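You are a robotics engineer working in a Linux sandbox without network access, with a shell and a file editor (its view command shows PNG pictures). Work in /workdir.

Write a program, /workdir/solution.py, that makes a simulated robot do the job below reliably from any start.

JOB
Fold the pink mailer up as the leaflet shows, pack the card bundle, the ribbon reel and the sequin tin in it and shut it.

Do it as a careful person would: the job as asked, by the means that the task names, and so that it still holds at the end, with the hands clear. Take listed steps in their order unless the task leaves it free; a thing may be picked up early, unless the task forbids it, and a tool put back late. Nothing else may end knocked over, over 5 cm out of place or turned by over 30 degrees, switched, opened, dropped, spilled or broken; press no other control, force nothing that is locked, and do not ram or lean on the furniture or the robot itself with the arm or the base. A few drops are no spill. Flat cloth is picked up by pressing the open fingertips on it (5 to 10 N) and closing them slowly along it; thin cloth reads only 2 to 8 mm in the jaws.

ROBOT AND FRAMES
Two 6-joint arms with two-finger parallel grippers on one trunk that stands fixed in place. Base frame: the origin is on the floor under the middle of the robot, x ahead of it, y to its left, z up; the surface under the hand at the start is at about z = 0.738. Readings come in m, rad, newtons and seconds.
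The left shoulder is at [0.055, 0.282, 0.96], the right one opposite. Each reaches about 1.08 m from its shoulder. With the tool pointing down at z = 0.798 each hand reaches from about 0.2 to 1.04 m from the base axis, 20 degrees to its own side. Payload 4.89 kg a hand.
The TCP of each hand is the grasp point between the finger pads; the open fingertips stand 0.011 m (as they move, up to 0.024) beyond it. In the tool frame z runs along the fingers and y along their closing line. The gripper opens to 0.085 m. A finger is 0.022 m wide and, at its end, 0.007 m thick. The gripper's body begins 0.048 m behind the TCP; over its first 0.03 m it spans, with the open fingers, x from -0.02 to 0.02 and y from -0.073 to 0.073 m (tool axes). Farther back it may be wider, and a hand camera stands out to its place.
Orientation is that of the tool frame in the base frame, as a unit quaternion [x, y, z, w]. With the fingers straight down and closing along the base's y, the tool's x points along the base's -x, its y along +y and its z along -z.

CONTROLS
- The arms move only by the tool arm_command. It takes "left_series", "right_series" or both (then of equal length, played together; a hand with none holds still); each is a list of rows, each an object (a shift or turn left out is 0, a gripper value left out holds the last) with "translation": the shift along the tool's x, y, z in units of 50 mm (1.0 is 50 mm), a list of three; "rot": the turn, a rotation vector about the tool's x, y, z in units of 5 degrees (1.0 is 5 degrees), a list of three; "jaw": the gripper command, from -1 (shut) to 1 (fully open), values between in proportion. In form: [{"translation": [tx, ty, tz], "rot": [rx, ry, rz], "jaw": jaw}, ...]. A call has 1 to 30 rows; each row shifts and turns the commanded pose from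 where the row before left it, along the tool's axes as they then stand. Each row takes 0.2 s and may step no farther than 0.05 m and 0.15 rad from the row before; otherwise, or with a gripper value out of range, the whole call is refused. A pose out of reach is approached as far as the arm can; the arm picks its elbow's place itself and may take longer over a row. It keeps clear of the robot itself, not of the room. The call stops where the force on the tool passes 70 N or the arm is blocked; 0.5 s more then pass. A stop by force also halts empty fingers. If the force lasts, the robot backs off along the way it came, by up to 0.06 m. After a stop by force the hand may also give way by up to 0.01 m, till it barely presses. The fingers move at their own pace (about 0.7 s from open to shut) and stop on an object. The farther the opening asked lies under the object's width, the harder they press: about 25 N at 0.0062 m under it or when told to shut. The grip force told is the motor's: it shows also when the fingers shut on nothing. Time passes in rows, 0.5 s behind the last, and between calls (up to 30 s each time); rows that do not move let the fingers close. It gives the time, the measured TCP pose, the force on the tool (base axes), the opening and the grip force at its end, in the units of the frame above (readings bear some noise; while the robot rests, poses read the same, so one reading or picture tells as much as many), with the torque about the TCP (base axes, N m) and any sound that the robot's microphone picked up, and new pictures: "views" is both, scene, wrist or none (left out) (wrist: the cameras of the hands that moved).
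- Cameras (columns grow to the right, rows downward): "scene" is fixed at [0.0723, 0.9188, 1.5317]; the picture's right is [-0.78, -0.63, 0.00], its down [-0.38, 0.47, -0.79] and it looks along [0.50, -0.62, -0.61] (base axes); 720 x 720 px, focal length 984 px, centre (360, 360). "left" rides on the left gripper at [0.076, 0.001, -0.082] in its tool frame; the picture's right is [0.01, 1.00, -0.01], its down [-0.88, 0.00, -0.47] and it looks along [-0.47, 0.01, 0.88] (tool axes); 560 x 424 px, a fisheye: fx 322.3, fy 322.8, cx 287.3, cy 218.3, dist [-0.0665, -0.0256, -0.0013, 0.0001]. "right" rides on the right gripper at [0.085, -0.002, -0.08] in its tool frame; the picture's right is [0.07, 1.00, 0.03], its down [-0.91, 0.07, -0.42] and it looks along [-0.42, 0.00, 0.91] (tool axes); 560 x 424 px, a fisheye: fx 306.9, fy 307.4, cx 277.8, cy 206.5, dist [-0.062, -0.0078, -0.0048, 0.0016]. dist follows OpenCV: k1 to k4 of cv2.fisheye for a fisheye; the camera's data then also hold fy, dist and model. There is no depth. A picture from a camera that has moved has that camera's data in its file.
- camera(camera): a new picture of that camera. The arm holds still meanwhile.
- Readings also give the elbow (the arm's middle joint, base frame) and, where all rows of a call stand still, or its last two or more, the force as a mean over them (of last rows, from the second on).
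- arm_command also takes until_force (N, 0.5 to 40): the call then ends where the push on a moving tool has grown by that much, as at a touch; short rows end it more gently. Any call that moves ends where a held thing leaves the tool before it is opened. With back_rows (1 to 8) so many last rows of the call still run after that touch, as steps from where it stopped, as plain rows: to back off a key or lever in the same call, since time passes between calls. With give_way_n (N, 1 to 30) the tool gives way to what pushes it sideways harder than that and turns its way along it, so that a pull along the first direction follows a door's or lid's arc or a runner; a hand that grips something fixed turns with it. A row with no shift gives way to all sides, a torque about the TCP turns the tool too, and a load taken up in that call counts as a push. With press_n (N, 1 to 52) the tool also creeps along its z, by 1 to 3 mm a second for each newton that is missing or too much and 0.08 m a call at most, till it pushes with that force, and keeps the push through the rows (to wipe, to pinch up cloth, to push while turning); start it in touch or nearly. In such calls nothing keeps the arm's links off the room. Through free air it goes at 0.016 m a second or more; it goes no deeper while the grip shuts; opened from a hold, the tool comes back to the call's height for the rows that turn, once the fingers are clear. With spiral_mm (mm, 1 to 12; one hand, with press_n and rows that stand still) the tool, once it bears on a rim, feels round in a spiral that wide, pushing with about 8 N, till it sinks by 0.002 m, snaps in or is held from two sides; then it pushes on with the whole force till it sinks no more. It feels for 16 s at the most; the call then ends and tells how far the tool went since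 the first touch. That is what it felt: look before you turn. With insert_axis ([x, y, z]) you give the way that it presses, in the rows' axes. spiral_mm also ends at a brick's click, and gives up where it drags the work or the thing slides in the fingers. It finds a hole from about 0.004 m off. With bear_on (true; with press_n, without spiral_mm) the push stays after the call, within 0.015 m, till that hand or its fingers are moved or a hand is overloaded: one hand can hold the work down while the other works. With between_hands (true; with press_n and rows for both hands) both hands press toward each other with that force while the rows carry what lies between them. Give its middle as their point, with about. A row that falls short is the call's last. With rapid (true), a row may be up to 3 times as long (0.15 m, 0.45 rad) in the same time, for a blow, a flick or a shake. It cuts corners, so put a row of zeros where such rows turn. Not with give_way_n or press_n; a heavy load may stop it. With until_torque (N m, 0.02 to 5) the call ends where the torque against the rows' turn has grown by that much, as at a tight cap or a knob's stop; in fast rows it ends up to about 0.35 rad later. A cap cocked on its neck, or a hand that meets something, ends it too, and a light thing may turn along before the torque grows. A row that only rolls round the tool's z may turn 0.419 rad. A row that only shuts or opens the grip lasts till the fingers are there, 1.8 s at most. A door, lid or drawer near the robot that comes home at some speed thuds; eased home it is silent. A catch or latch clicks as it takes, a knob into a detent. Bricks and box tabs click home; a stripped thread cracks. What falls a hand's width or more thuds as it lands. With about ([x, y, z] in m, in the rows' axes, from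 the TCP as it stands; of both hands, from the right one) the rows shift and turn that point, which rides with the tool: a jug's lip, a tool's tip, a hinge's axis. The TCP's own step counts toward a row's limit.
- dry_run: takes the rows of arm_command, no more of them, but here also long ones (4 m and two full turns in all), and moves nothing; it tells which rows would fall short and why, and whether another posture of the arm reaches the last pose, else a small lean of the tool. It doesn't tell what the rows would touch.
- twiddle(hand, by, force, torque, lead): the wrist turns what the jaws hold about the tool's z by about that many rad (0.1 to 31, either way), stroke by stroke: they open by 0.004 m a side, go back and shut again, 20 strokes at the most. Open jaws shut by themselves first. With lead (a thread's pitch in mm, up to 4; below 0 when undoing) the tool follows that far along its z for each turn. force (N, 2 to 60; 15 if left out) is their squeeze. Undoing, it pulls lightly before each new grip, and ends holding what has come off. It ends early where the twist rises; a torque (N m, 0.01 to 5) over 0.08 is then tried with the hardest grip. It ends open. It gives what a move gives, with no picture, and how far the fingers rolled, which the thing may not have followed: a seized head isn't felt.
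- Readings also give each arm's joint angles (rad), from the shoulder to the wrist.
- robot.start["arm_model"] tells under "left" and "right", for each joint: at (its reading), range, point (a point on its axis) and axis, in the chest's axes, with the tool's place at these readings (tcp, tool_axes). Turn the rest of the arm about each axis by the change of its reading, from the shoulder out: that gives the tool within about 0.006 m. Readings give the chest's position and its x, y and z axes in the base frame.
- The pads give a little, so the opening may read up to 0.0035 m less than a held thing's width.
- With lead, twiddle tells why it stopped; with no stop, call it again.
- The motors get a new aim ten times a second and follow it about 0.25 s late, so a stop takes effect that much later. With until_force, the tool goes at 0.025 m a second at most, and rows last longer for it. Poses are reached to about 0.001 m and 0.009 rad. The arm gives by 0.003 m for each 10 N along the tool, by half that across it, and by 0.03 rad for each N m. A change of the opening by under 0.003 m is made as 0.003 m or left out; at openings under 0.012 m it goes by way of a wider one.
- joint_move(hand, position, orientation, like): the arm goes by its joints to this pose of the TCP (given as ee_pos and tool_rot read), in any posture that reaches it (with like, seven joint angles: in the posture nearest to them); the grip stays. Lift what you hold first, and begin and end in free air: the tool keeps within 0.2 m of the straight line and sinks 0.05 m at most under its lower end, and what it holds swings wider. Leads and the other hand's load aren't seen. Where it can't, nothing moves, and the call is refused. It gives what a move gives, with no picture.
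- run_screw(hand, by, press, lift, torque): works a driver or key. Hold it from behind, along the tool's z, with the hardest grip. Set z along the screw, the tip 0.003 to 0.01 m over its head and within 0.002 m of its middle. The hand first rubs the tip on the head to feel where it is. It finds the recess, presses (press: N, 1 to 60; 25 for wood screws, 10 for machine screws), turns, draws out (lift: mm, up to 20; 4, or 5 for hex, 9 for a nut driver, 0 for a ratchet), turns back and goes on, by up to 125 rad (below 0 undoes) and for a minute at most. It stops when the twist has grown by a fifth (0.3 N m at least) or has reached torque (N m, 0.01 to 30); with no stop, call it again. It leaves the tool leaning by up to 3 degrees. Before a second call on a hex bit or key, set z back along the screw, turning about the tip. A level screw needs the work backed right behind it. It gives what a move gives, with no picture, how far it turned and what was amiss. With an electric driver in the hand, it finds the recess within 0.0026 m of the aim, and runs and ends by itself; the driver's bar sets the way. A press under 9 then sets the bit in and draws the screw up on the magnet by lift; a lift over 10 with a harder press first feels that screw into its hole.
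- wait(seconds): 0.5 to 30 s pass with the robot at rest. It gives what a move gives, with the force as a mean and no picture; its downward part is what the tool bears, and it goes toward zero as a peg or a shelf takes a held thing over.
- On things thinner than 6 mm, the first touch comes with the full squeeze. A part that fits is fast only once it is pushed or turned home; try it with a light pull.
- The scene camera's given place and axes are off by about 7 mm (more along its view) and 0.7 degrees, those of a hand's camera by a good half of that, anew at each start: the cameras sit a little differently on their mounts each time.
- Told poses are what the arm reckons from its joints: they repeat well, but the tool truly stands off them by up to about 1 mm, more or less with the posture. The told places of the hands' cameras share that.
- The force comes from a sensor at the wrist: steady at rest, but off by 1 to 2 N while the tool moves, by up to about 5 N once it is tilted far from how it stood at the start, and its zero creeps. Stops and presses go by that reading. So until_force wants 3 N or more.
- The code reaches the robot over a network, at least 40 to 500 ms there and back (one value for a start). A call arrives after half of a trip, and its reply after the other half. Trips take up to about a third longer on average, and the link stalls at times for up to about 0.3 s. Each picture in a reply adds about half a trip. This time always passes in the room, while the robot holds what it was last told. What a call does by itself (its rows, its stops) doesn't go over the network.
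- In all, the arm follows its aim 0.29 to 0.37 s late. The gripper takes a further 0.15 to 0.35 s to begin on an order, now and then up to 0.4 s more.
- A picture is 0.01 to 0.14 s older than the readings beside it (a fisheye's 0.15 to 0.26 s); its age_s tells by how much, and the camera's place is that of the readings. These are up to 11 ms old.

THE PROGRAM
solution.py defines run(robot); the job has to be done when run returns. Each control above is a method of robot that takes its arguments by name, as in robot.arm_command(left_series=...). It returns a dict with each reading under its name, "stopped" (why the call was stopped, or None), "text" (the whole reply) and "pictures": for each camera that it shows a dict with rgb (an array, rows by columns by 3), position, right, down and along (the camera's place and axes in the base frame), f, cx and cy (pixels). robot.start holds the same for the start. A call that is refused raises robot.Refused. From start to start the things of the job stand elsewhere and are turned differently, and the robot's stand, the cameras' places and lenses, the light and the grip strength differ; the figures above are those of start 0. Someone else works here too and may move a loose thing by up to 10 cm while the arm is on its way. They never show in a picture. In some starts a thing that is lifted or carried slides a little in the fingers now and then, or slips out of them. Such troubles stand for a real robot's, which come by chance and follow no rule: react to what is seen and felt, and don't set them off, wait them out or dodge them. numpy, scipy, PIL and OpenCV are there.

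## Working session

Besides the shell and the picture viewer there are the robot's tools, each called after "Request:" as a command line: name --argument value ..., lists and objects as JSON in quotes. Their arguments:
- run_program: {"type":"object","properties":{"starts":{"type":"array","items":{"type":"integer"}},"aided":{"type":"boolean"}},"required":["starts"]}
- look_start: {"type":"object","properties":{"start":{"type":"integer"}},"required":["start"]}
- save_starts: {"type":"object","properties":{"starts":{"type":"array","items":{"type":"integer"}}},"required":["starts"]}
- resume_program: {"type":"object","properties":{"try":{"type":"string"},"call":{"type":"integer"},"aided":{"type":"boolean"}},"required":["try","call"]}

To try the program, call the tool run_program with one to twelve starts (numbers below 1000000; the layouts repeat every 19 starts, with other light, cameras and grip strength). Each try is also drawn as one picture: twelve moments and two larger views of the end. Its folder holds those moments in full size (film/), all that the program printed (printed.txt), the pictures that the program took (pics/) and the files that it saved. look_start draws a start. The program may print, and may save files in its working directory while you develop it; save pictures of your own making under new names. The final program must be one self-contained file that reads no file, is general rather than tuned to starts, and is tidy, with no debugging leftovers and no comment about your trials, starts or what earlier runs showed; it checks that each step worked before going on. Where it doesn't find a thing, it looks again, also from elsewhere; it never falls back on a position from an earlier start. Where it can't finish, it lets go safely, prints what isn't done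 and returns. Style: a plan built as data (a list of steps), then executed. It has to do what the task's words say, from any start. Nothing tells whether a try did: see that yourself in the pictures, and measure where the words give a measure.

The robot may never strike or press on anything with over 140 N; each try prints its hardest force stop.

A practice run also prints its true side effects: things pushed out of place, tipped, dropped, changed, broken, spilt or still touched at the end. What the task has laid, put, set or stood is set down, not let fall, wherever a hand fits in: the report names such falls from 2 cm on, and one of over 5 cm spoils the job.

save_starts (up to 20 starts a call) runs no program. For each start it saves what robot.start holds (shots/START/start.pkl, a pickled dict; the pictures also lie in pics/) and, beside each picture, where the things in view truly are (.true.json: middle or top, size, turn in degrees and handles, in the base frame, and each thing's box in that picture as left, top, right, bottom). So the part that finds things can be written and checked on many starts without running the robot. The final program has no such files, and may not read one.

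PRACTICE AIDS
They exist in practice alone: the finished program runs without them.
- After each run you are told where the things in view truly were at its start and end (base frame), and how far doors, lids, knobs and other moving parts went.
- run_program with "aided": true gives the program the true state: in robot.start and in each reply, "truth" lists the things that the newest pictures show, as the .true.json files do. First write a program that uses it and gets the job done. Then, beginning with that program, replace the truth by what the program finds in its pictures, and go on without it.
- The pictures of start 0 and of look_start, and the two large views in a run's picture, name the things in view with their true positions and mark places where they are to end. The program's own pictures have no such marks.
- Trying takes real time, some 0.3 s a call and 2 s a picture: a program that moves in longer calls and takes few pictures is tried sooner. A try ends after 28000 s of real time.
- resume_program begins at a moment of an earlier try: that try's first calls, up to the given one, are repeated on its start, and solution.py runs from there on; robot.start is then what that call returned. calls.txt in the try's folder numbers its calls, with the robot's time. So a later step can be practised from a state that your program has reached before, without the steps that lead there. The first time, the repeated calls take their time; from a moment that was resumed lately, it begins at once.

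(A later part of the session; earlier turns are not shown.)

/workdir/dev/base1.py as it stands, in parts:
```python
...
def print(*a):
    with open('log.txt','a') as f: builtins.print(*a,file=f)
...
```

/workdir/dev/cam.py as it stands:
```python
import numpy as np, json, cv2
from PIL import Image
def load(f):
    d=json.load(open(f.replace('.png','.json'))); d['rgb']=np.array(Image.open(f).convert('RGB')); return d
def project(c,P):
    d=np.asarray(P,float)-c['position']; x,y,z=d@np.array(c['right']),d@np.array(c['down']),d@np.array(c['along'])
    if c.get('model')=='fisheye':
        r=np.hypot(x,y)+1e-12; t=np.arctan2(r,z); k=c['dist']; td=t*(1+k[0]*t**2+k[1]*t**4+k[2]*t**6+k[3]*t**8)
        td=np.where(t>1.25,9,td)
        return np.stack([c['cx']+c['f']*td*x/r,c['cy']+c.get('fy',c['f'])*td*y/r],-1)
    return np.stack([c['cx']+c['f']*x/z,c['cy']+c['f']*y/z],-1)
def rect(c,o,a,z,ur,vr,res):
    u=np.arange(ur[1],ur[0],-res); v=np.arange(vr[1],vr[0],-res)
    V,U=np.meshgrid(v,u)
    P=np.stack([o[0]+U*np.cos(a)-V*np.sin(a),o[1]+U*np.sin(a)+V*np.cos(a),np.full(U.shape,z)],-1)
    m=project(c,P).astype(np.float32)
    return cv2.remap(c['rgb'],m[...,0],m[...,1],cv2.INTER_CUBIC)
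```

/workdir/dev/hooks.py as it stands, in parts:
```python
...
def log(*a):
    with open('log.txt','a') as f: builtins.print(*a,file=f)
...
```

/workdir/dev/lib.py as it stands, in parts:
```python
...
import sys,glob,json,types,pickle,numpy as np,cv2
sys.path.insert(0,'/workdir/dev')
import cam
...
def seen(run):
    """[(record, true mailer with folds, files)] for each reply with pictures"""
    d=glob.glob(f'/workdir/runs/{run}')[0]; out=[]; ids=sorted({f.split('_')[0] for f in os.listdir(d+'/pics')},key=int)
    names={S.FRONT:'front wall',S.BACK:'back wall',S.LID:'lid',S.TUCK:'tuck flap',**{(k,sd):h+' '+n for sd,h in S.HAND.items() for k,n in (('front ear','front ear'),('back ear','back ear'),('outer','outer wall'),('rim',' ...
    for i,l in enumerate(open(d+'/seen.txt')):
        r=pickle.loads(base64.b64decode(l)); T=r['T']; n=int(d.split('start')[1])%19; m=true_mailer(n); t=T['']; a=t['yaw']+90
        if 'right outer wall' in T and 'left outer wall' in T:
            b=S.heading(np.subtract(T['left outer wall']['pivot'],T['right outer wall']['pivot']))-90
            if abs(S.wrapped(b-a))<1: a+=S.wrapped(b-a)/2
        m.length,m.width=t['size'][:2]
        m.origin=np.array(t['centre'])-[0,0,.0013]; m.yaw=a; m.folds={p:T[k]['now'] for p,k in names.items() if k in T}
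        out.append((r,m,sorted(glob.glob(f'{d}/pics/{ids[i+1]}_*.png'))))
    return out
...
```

View /tmp/b.png

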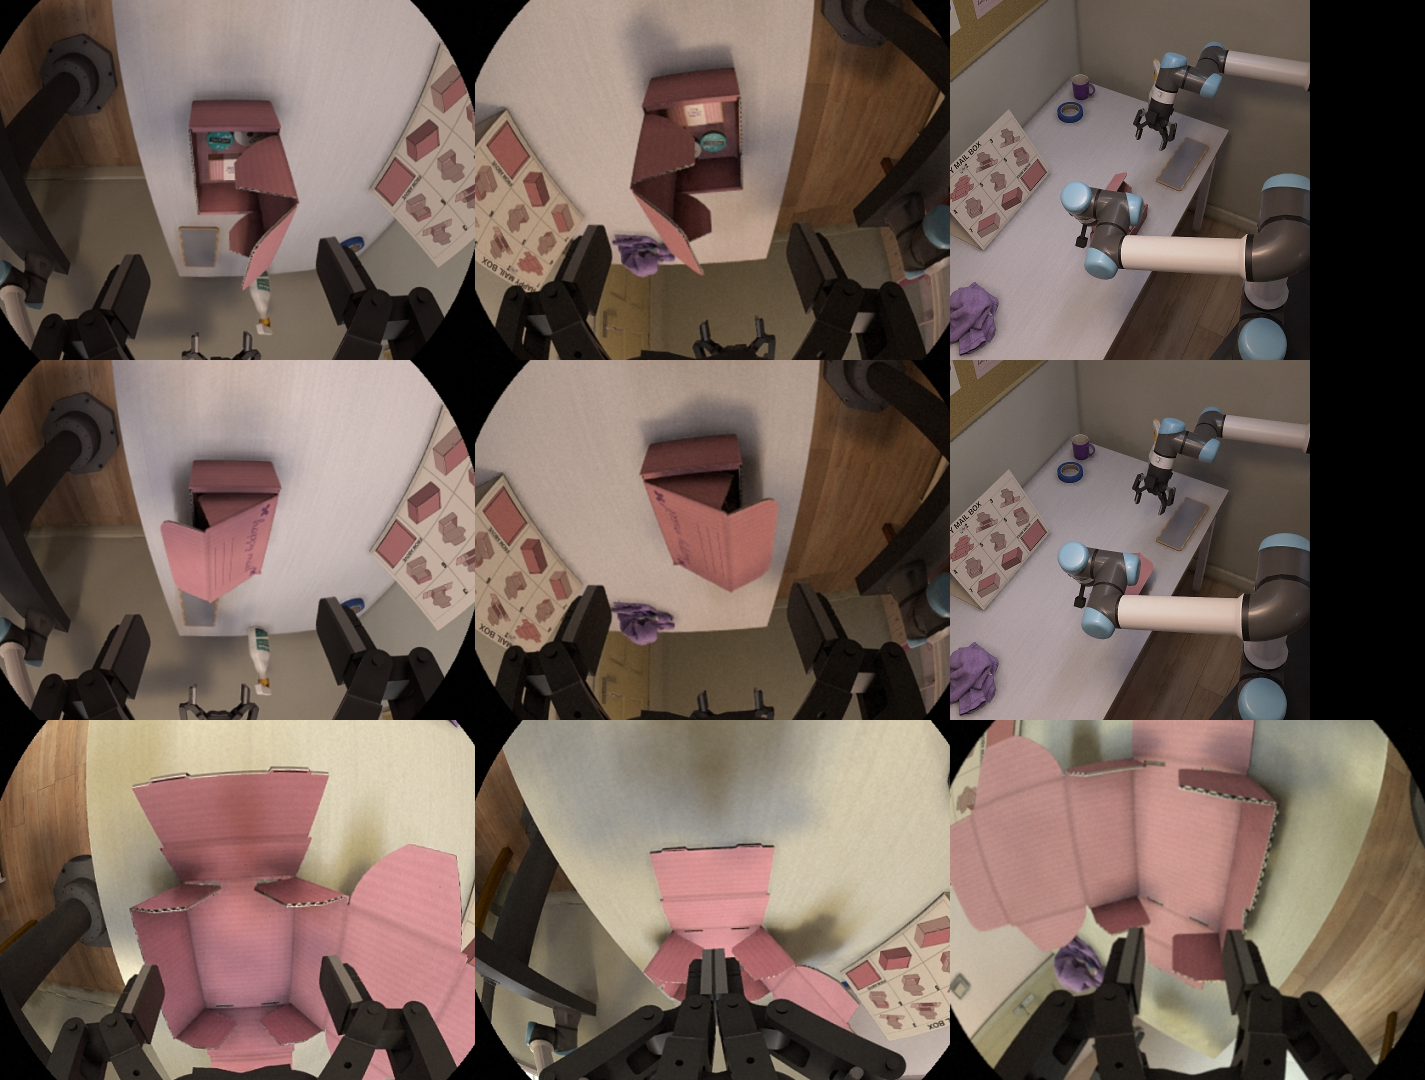

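```bash
cd /workdir && python3 - <<'E'
import sys; sys.path.insert(0,'/workdir/dev')
from lib import *
for r in sorted(glob.glob('runs/05[23]*')):
    rec,m,f=seen(r[5:])[6]; T=rec['T']; d=lambda k:np.round(2000*np.linalg.norm(np.cross(np.subtract(T[k]['centre'],T[k]['pivot']),T[k]['axis'])),1)
    print(r[-2:],np.round(1000*np.array([m.length,m.width,m.height]),1),[float(d(k)) for k in ('tuck flap','lid','left lid wing','left front ear')])
E
dev/l 44 | sed -n '/== raise_front/,/== raise_side/p' | grep -vE "approach:2|withdraw|; $" | cut -c1-150
```

```text
== raise_front_wall t=142 call=37 B=67 Lbe=-1 Rbe=-1 |box(0,1,1) y-0 t0 
44 prise_up:13 r F(-1,-0,2) e(0,1,3);  touch
46 prise_up:16 r F(-5,2,-0) e(10,1,-1); F=73
47 raise_front_:8 [l F(13,-1,36) d(2,1,-0)] r F(-20,-2,11) e(-4,-0,6); F=123 |box(1,2,1) y2 t0
  seen 415 front wall=73/72
== fold_ears 1 t=182 call=50 F=72 B=67 Lbe=-1 Rbe=-1 |box(0,1,1) y-0 t0 
56 fold_ears:9 l; [r F(-3,0,30)] 
57 fold_ears:10 l; B=60 Lbe=154
59 fold_ears:12 l F(1,-2,0); Lbe=89
62 fold_ears:10 l F(2,-1,2); F=61 Lfe=149
64 fold_ears:12 l F(2,-3,0); Lfe=86
  seen 521 left back ear=92/89 left front ear=86/86
== fold_ears -1 t=229 call=67 F=60 B=60 Lfe=86 Lbe=89 Rbe=-1 |box(1,0,1) y-0 t0 
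73 fold_ears:9 [l F(-2,-2,30)] r F(-3,-0,-3); Rbe=1
74 fold_ears:10 r F(-2,-1,-1); B=58 Rbe=156
76 fold_ears:12 r F(-2,-0,-2); Rbe=89
79 fold_ears:10 r; Rfe=156
81 fold_ears:12 r F(-2,0,-3); F=58 Rfe=89
  seen 556 right back ear=90/89 right front ear=90/89
== raise_side_wall 1 t=275 call=84 F=58 B=57 Lfe=86 Lbe=89 Rfe=89 Rbe=89 |box(0,1,1) y-0 t0 Traceback (most recent call last):
  File "<stdin>", line 5, in <module>
  File "<stdin>", line 4, in <lambda>
KeyError: 'tuck flap'
```

```bash
cd /workdir && python3 - <<'E'
import sys; sys.path.insert(0,'/workdir/dev')
from lib import *
for r in sorted(glob.glob('runs/05[23]*')):
    rec,m,f=seen(r[5:])[-1]; T=rec['T']; d=lambda k:np.round(2000*np.linalg.norm(np.cross(np.subtract(T[k]['centre'],T[k]['pivot']),T[k]['axis'])),1)
    print(r[-2:],np.round(1000*np.array([m.length,m.width,m.height]),1),[float(d(k)) for k in ('tuck flap','lid','left lid wing','left front ear')],end=' ')
    import re
    print(*[re.sub(r'[FB]=','','/'.join(re.findall(r'\b[FB]=\d+',l))) for l in open(r+'/log.txt') if re.match('== (fold_ears|raise_side_wall 1|roll_side_wall -1)',l)][:4])
E
```

```text
39 [187.  126.   63.1] [56.0, 124.1, 46.0, 56.0] 78/71 68/67 66/66 68/66
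40 [193. 123.  75.] [68.0, 122.1, 56.5, 54.0] 72/70 61/61 59/58 59/59
41 [184.  125.   65.9] [57.8, 122.0, 48.0, 54.4] 77/70 67/64 65/63 67/64
42 [182.  120.   63.5] [56.1, 118.4, 46.1, 54.0] 78/68 68/64 66/63 70/63
43 [200.  120.   74.3] [67.3, 117.9, 54.1, 54.4] 69/70 59/60 57/58 55/65
44 [198.  124.   75.7] [69.0, 121.5, 58.1, 56.3] 72/67 60/60 58/57 57/61
45 [210.  123.   68.6] [61.9, 119.9, 50.6, 55.3] 78/71 67/65 65/63 68/63
46 [194.  116.   72.9] [65.7, 112.3, 56.1, 51.4] 66/70 56/61 54/57 53/64
47 [206.  116.   71.2] [62.8, 112.9, 51.9, 52.0] 68/68 59/63 56/61
48 [202.  113.   64.3] [58.2, 110.3, 45.6, 50.0] 74/69 64/64 62/63 64/64
49 [209.  129.   72.2] [64.1, 126.4, 52.4, 58.1] 78/69 67/63 65/61 68/62
50 [210.  119.   68.2] [60.2, 116.7, 50.3, 52.1] 77/71 66/64 65/63 67/63
```

```bash
cd /workdir && cat > dev/c <<'E'
#!/bin/bash
# c start first last : log lines of these calls
/workdir/dev/l $1 | awk -v a=$2 -v b=$3 '$1+0>0{n=$1+0} n>=a&&n<=b' | grep -v "snap:" | sed -E '/^(==|TROUBLE)/s/ (F|B|[LR](fe|be|o|t|i|w))=(8[6-9]|9[0-7])//g; s/hand out of reach, approached as far as the arm can/OOR/' | cut -c1-${4:-170}
E
chmod +x dev/c; dev/c 45 171 173; echo; dev/c 48 158 190; echo; dev/c 50 31 42; dev/c 50 62 66
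```

```text
171 sight_gift:5 r e(1,0,2) o65.9; 
  gift sequin tin [-2.8 -0.6 -0.2]
172 take_gift:3 r o62.9; 
173 take_gift:4 r e(-0,0,34) o62.9;  touch
TROUBLE Failed('the fingers did not get down beside the sequin tin') |box(-0,0,1) y0 t0 card[6, -36, 10]t0 ribb[33, 48, 11]t0

158 take_gift:4 r e(-0,-0,22) o73.0;  touch
159 take_gift:7 r o73.0; 
160 take_gift:8 r o51.7; 
161 pack:7 r e(-9,-75,-2) o51.7;  right OOR: row 20 (row 20: the arm would meet the other arm; short by 0.018 m and 
TROUBLE Failed('a pose was out of reach') Li=85 |box(-2,-1,0) y0 t0 card[8, -34, 10]t0 ribb[1, -31, 96]t16
165 let_go:7 r e(0,0,44) o51.7;  touch
166 let_go:8 r o71.4; |box(-3,-4,0) y0 t0
167 let_go:10 l o85.1; r o71.4; 
168 withdraw:7 l F(-0,0,2) o85.1; r o85.1; 
  seen 377
FAILED pack('ribbon reel',) call=168 a pose was out of reach
== pack ribbon reel t=502 call=168 Li=85 |box(-2,-1,0) y0 t0 card[8, -35, 10]t0 ribb[2, -27, 27]t0
169 sight_gift:5 r o70.3; 
170 sight_gift:5 r o70.3; |box(3,14,0) y5 t0
171 sight_gift:5 r o70.3; |box(19,8,0) y13 t0
  gift ribbon reel [2.5 9.6 4.5]
172 sight_gift:5 r o76.4; 
173 sight_gift:5 r o76.4; 
  gift ribbon reel [9.4 2.  4.6]
174 take_gift:3 r o76.4; 
175 take_gift:4 r e(-0,0,27) o76.4; |box(19,4,0) y14 t0 touch
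176 take_gift:7 r o76.4; 
177 take_gift:8 r F(-1,-2,9) e(1,-1,5) o52.1; 
178 pack:7 r o52.1; lid=0 |box(19,-195,0) y20 t0
  inhand [ 8. -1. 13.] 16
  moved? 195mm -46.85
179 pack:14 r o52.1; |box(22,-80,0) y17 t0
TROUBLE Failed('the mailer has been moved') |box(22,-80,0) y17 t0 card[40, -100, 10]t0 ribb[32, -20, 52]t0
183 let_go:7 r e(0,0,34) o52.1; |box(22,-77,0) y17 t0 touch
184 let_go:8 r o72.6; |box(20,-67,0) y18 t0
185 let_go:10 l F(-0,0,2) o85.1; r o73.0; 
186 withdraw:7 l F(0,1,2) o85.1; r o85.1; 
  seen 481
FAILED pack('ribbon reel',) call=186 the mailer has been moved
== pack ribbon reel t=550 call=186 |box(-1,0,0) y0 t0 card[10, -26, 10]t0 ribb[25, 48, 10]t0
187 sight_gift:5 r o70.3; 
  gift ribbon reel [-1.8 -0.8 -0.5]
188 take_gift:3 r o70.3; 
189 take_gift:4 r e(-0,-1,41) o70.3;  touch
TROUBLE Failed('the fingers did not get down beside the ribbon reel') |box(-1,0,0) y0 t0 card[10, -26, 10]t0 ribb[25, 49, 10]t0

31 approach:2 l; 
32 approach:6 l; B=72
33 raise_front_:5 l F(-9,-4,37) e(0,0,-5); 
34 raise_front_:5 l F(-2,1,40) e(3,1,0); 
35 approach:2 [l F(-1,1,40)] r; 
36 approach:6 r; 
37 prise_up:13 r e(-0,0,4);  touch
38 prise_up:14 r F(-11,-2,7) e(7,-1,1); 
39 prise_up:16 r e(11,-0,-0); |box(2,-0,1) y1 t0
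40 raise_front_:8 r; 
41 raise_front_:9 l F(-0,1,39); r; 
42 raise_front_:10 r; 
62 approach:6 r; 
63 prise_up:13 r e(1,1,4);  touch
64 prise_up:14 r F(-11,-3,4) e(7,-0,1); 
65 prise_up:16 r F(-5,1,-0) e(8,1,-1); F=72
66 raise_front_:8 [l F(4,-2,38)] r F(-9,0,3); F=130
```

```bash
cd /workdir && ls && wc -l src/*.py && cat src/a_core.py
```

```text
dev
old
pics
runs
shots
solution.py
src
start0
  286 src/a_core.py
  178 src/b_mailer.py
  266 src/c_vision.py
   90 src/c_visiongifts.py
  162 src/d_moves.py
  255 src/e_fold.py
  147 src/f_pack.py
   87 src/g_lid.py
  108 src/g_place.py
   73 src/h_plan.py
 1652 total
Vision wired in (h_plan has executor). build.py '*P(0)'; env N=attempts; dev/r = failures summary of newest run.
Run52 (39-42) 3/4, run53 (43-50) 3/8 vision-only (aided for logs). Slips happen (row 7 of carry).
"""Folds a roll-end mailer from its flat blank, packs three gifts in it and shuts it."""
import re
from contextlib import suppress
from dataclasses import dataclass, field, replace
from itertools import product
from typing import Callable, NamedTuple, Optional

import cv2
import numpy as np
from scipy import ndimage, signal
from scipy.optimize import least_squares
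from scipy.spatial.transform import Rotation

# Lengths are in metres, forces in newtons and angles in degrees.
# The mailer's frame lies on the table under the middle of its floor: U points
# from the front wall to the back wall and V to the left. A side is +1 (left) or -1.
U, V, UP = np.eye(3)
LEFT, RIGHT = 1, -1
HAND = {LEFT: "left", RIGHT: "right"}

OPEN = 0.085            # widest opening of the jaws
PAD_HALF = 0.011        # half the width of a finger
PAD_THICK = 0.007       # thickness of a fingertip
HEEL = 0.032            # how far a finger's linkage stands out behind its pad
CAMERA = (0.08, 0, -0.08)    # about where a hand's camera sits in its tool frame
TABLE = 0.738           # about how high the table is
TRAY = 0.006            # thickness of the gifts' tray
BOARD = 0.0025          # thickness of the card
NOTCH = 0.011           # radius of the thumb notch in the front wall
RIM = 0.0066            # width of the strip on top of a double side wall


class Failed(Exception):
    """A step did not come out as it should."""


# ---------------------------------------------------------------- geometry

def unit(vector):
    vector = np.asarray(vector, float)
    return vector / np.linalg.norm(vector)


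def turn(axis, degrees):
    return Rotation.from_rotvec(unit(axis) * np.radians(degrees)).as_matrix()


def heading(vector):
    return float(np.degrees(np.arctan2(vector[1], vector[0])))


def toward(degrees):
    return turn(UP, degrees) @ U


def wrapped(degrees, period=360.0):
    return (degrees + period / 2) % period - period / 2


def tool_axes(camera_side, lean_to=U, lean=0.0):
    """Fingers down, the camera on the given side, and the wrist leant over toward lean_to."""
    x = unit(camera_side)
    upright = np.column_stack([x, np.cross(-UP, x), -UP])
    return turn(np.cross(UP, lean_to), lean) @ upright


def tilt_and_heading(axes):
    """The rotation vector that leans upright fingers to these axes, and the heading of the camera before that."""
    tilt = Rotation.align_vectors([axes[:, 2]], [-UP])[0]
    return tilt.as_rotvec(), heading(tilt.inv().apply(axes[:, 0]))


def tip_length(opening):
    """How far the fingertips stand beyond the TCP at this opening."""
    return np.sqrt(0.0575 ** 2 - (opening / 2 - 0.0056) ** 2) - 0.0331


class Pose(NamedTuple):
    """A place and axes of the TCP in the base frame, and the opening asked (None keeps it)."""
    at: np.ndarray
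    axes: np.ndarray
    opening: Optional[float] = None

    def shifted(self, by):
        return self._replace(at=self.at + by)

    def backed(self, distance):
        return self.shifted(-distance * self.axes[:, 2])

    def opened(self, opening):
        return self._replace(opening=opening)


def tip_pose(point, axes, opening=0.0):
    """The pose that has the middle between the fingertips at this point."""
    return Pose(np.asarray(point, float) - axes[:, 2] * tip_length(opening), axes, opening)


# -------------------------------------------------------------------- arms

class Arms:
    """Plays paths of poses as rows of arm_command, and keeps track of the commanded poses."""

    WRIST, LINK, OFFSET = 0.242, 0.100, 0.133    # TCP to wrist, wrist link, sideways offset
    BONE = 0.41                                  # length of the upper arm and of the forearm
    FOLDED, STRETCHED = 0.20, 0.805              # usable distances from shoulder to forearm's end
    GIVE = 0.0004                                # how far the fingertips give sideways for each newton

    def __init__(self, robot):
        self.robot = robot
        self.reply = robot.start
        self.clicks = 0
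        self.aim = {side: self.pose(side) for side in HAND}
        chest = np.array(robot.start["chest position"])
        self.base = {side: chest + robot.start["arm_model"][name]["point"][0] for side, name in HAND.items()}

    def pose(self, side):
        name = HAND[side]
        return Pose(np.array(self.reply[name + "_ee_pos"]),
                    Rotation.from_quat(self.reply[name + "_tool_rot"]).as_matrix())

    def force(self, side):
        return np.array(self.reply[HAND[side] + "_ft_force"])

    def opening(self, side):
        return self.reply[HAND[side] + "_opening"]

    def gripping(self, side):
        return self.opening(side) > 0.0005 and self.reply[HAND[side] + "_finger_force"] > 5

    def tip(self, side):
        pose = self.pose(side)
        return pose.at + pose.axes[:, 2] * tip_length(self.opening(side))

    def homeward(self, side, point):
        """The level direction from a point to this arm's base."""
        return unit((self.base[side] - point) * [1, 1, 0])

    def posture(self, side, pose):
        """Where the wrist's middle and the forearm's end are with the hand at this pose, and how far it is rolled."""
        wrist = pose.at - self.WRIST * pose.axes[:, 2]
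        out = wrist - self.base[side]
        swing = np.degrees(np.arcsin(min(1.0, self.OFFSET / np.hypot(*out[:2]))))
        across = toward(heading(out) + side * swing + 90)
        link = -unit(np.cross(pose.axes[:, 2], across))
        return wrist, wrist + side * self.OFFSET * across + self.LINK * link, heading(link @ pose.axes)

    def slack(self, side, poses):
        """How much reach is to spare at the worst of these poses; below 0 it is out of reach."""
        spare = []
        for pose in poses:
            wrist, forearm, roll = self.posture(side, pose)
            span = np.linalg.norm(forearm - self.base[side])
            spare += [self.STRETCHED - span, span - self.FOLDED, (170 - abs(roll)) * 0.003,
                      np.hypot(*(wrist - self.base[side])[:2]) - self.FOLDED]
        return min(spare)

    def easiest(self, side, choices):
        """The first of these lists of poses that is well within reach, or else the one that comes nearest."""
        return max(choices, key=lambda poses: min(self.slack(side, poses), 0.02))

    def within_reach(self, side, pose):
        """A pose in free air, drawn toward the arm's base if it lies too far out."""
        home = self.homeward(side, pose.at)
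        return max((pose.shifted(home * nearer) for nearer in np.arange(0, 0.15, 0.005)),
                   key=lambda each: min(self.slack(side, [each]), 0))

    def bulk(self, side, pose):
        """The middles and radii of balls that cover the hand and the forearm."""
        wrist, forearm, _ = self.posture(side, pose)
        half = (forearm - self.base[side]) / 2
        rise = unit(np.cross(np.cross(half, UP), half)) * np.sqrt(max(0.0, self.BONE ** 2 - half @ half))
        finger = (pose.opening or 0.0) / 2
        hand = np.array([(0, 0, -0.1, 0.043), (0, 0, -0.16, 0.043), (*CAMERA, 0.03), (-0.045, 0, -0.12, 0.02)] + [
            (0, way * y, z, radius) for way in (-1, 1)
            for y, z, radius in ((finger + 0.003, 0.008, 0.012), (finger + 0.016, -0.035, 0.02), (0.047, -0.07, 0.02))])
        arm = np.vstack([np.linspace(wrist, forearm, 4), np.linspace(forearm, forearm - half + rise, 7)])
        return np.vstack([pose.at + hand[:, :3] @ pose.axes.T, arm]), np.append(hand[:, 3], np.full(len(arm), 0.055))

    def gap(self, poses):
        """How far apart the two arms are at {side: pose}."""
        (left, left_radii), (right, right_radii) = (self.bulk(side, poses[side]) for side in HAND)
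        return (np.linalg.norm(left[:, None] - right, axis=2) - left_radii[:, None] - right_radii).min()

    def resync(self, *sides):
        for side in sides:
            self.aim[side] = self.pose(side)

    def _leg(self, side, start, goal):
        """The place, tilt and heading at the start, and their change, with the wrist rolling the way that it can."""
        first, last = (np.hstack([pose.at, *tilt_and_heading(pose.axes)]) for pose in (start, goal))
        change, roll = last - first, self.posture(side, goal)[2] - self.posture(side, start)[2]
        change[6] = roll + wrapped(change[6] - roll)
        return first, change

    def steps(self, paths, step):
        """Cuts paths into one pose a row. The hands reach the poses of the same number together."""
        steps = {side: [self.aim[side]] for side in paths}
        for index in range(max(map(len, paths.values()))):
            goals = {side: path[min(index, len(path) - 1)] for side, path in paths.items()}
            legs = {side: self._leg(side, steps[side][-1], goal) for side, goal in goals.items()}
            count = 1 + int(max(max(np.linalg.norm(change[:3]) / step,
                                    (np.linalg.norm(change[3:6]) + np.radians(abs(change[6]))) / 0.148)
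                                for _, change in legs.values()))
            for side, (first, change) in legs.items():
                for state in np.linspace(first, first + change, count + 1)[1:]:
                    axes = Rotation.from_rotvec(state[3:6]).as_matrix() @ tool_axes(toward(state[6]))
                    steps[side].append(Pose(state[:3], axes, goals[side].opening))
        return {side: poses[1:] for side, poses in steps.items()}

    def _row(self, side, goal):
        at, axes, _ = self.aim[side]
        row = {"translation": (axes.T @ (goal.at - at) / 0.05).tolist(),
               "rot": (Rotation.from_matrix(axes.T @ goal.axes).as_rotvec(degrees=True) / 5).tolist()}
        if goal.opening is not None:
            row["jaw"] = float(np.clip(2 * goal.opening / OPEN - 1, -1, 1))
        self.aim[side] = goal.opened(None)
        return row

    def _take(self, reply):
        self.reply = reply
        self.clicks += reply["text"].count("click")

    def move(self, paths, step=0.045, rest=0, views=None, carrying=False, **options):
        """Moves the hands along {side: poses}, by at most step a row, and then rests for some rows.

        Gives True if until_force ended the move.
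        """
        steps = {side: poses + (poses or [self.aim[side]])[-1:] * rest
                 for side, poses in self.steps(paths, step).items()}
        total = max(map(len, steps.values()))
        for first in range(0, total, 30):
            series = {HAND[side] + "_series": [self._row(side, pose) for pose in poses[first:first + 30]]
                      for side, poses in steps.items()}
            if views and first + 30 >= total:
                series["views"] = views
            try:
                self._take(self.robot.arm_command(**series, **options))
            except self.robot.Refused as refusal:
                self.resync(*HAND)
                raise Failed(str(refusal)) from refusal
            stopped = self.reply["stopped"] or ("out of reach" in self.reply["text"] and "a pose was out of reach")
            if not stopped:
                continue
            self.resync(*HAND)
            if "until_force" in options and "as much as was asked" in stopped:
                return True
            if carrying or "left the tool" not in stopped:
                raise Failed(stopped)
            # Card that only lay against both fingers has come off them: go on.
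            done = first + int(re.search(r"row (\d+)", stopped + " row 1").group(1)) - 1
            remaining = {side: poses[min(done, total - 1):] for side, poses in steps.items()}
            return self.move(remaining, step * 1.01, 0, views, **options)
        return False

    def travel(self, paths, **options):
        """A move that ends in free air, where the readings tell the commanded poses anew."""
        self.move(paths, **options)
        self.resync(*paths)

    def feel(self, side, shift, force, step=0.002):
        """Moves a hand straight until it touches; gives whether it did."""
        return self.move({side: [self.aim[side].shifted(shift)]}, step=step, until_force=force)

    def press(self, side, way, force, path, step, **options):
        """Plays a path while the hand keeps up a push in the given direction."""
        self.move({side: path}, step=step, press_n=force, insert_axis=(self.aim[side].axes.T @ way).tolist(), **options)

    def bear_down(self, side, force):
        """Presses a hand straight down from just over the work, and leaves it pressing."""
        idle, path = self.force(side), []
        for _ in range(4):
            self.press(side, -UP, force, path, 0.002, rest=4, bear_on=True)
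            self.resync(side)
            felt = self.force(side) - idle
            if felt[2] > 0.7 * force and np.hypot(*felt[:2]) < 0.1 * force:
                return
            path = [self.aim[side].shifted(felt * [1, 1, 0] * self.GIVE)]
        if felt[2] < 0.7 * force:
            raise Failed("the holding hand found nothing to press on")

    def set_jaws(self, side, opening):
        self.move({side: [self.aim[side].opened(opening)]})

    def wait(self, seconds):
        self._take(self.robot.wait(seconds=seconds))
```

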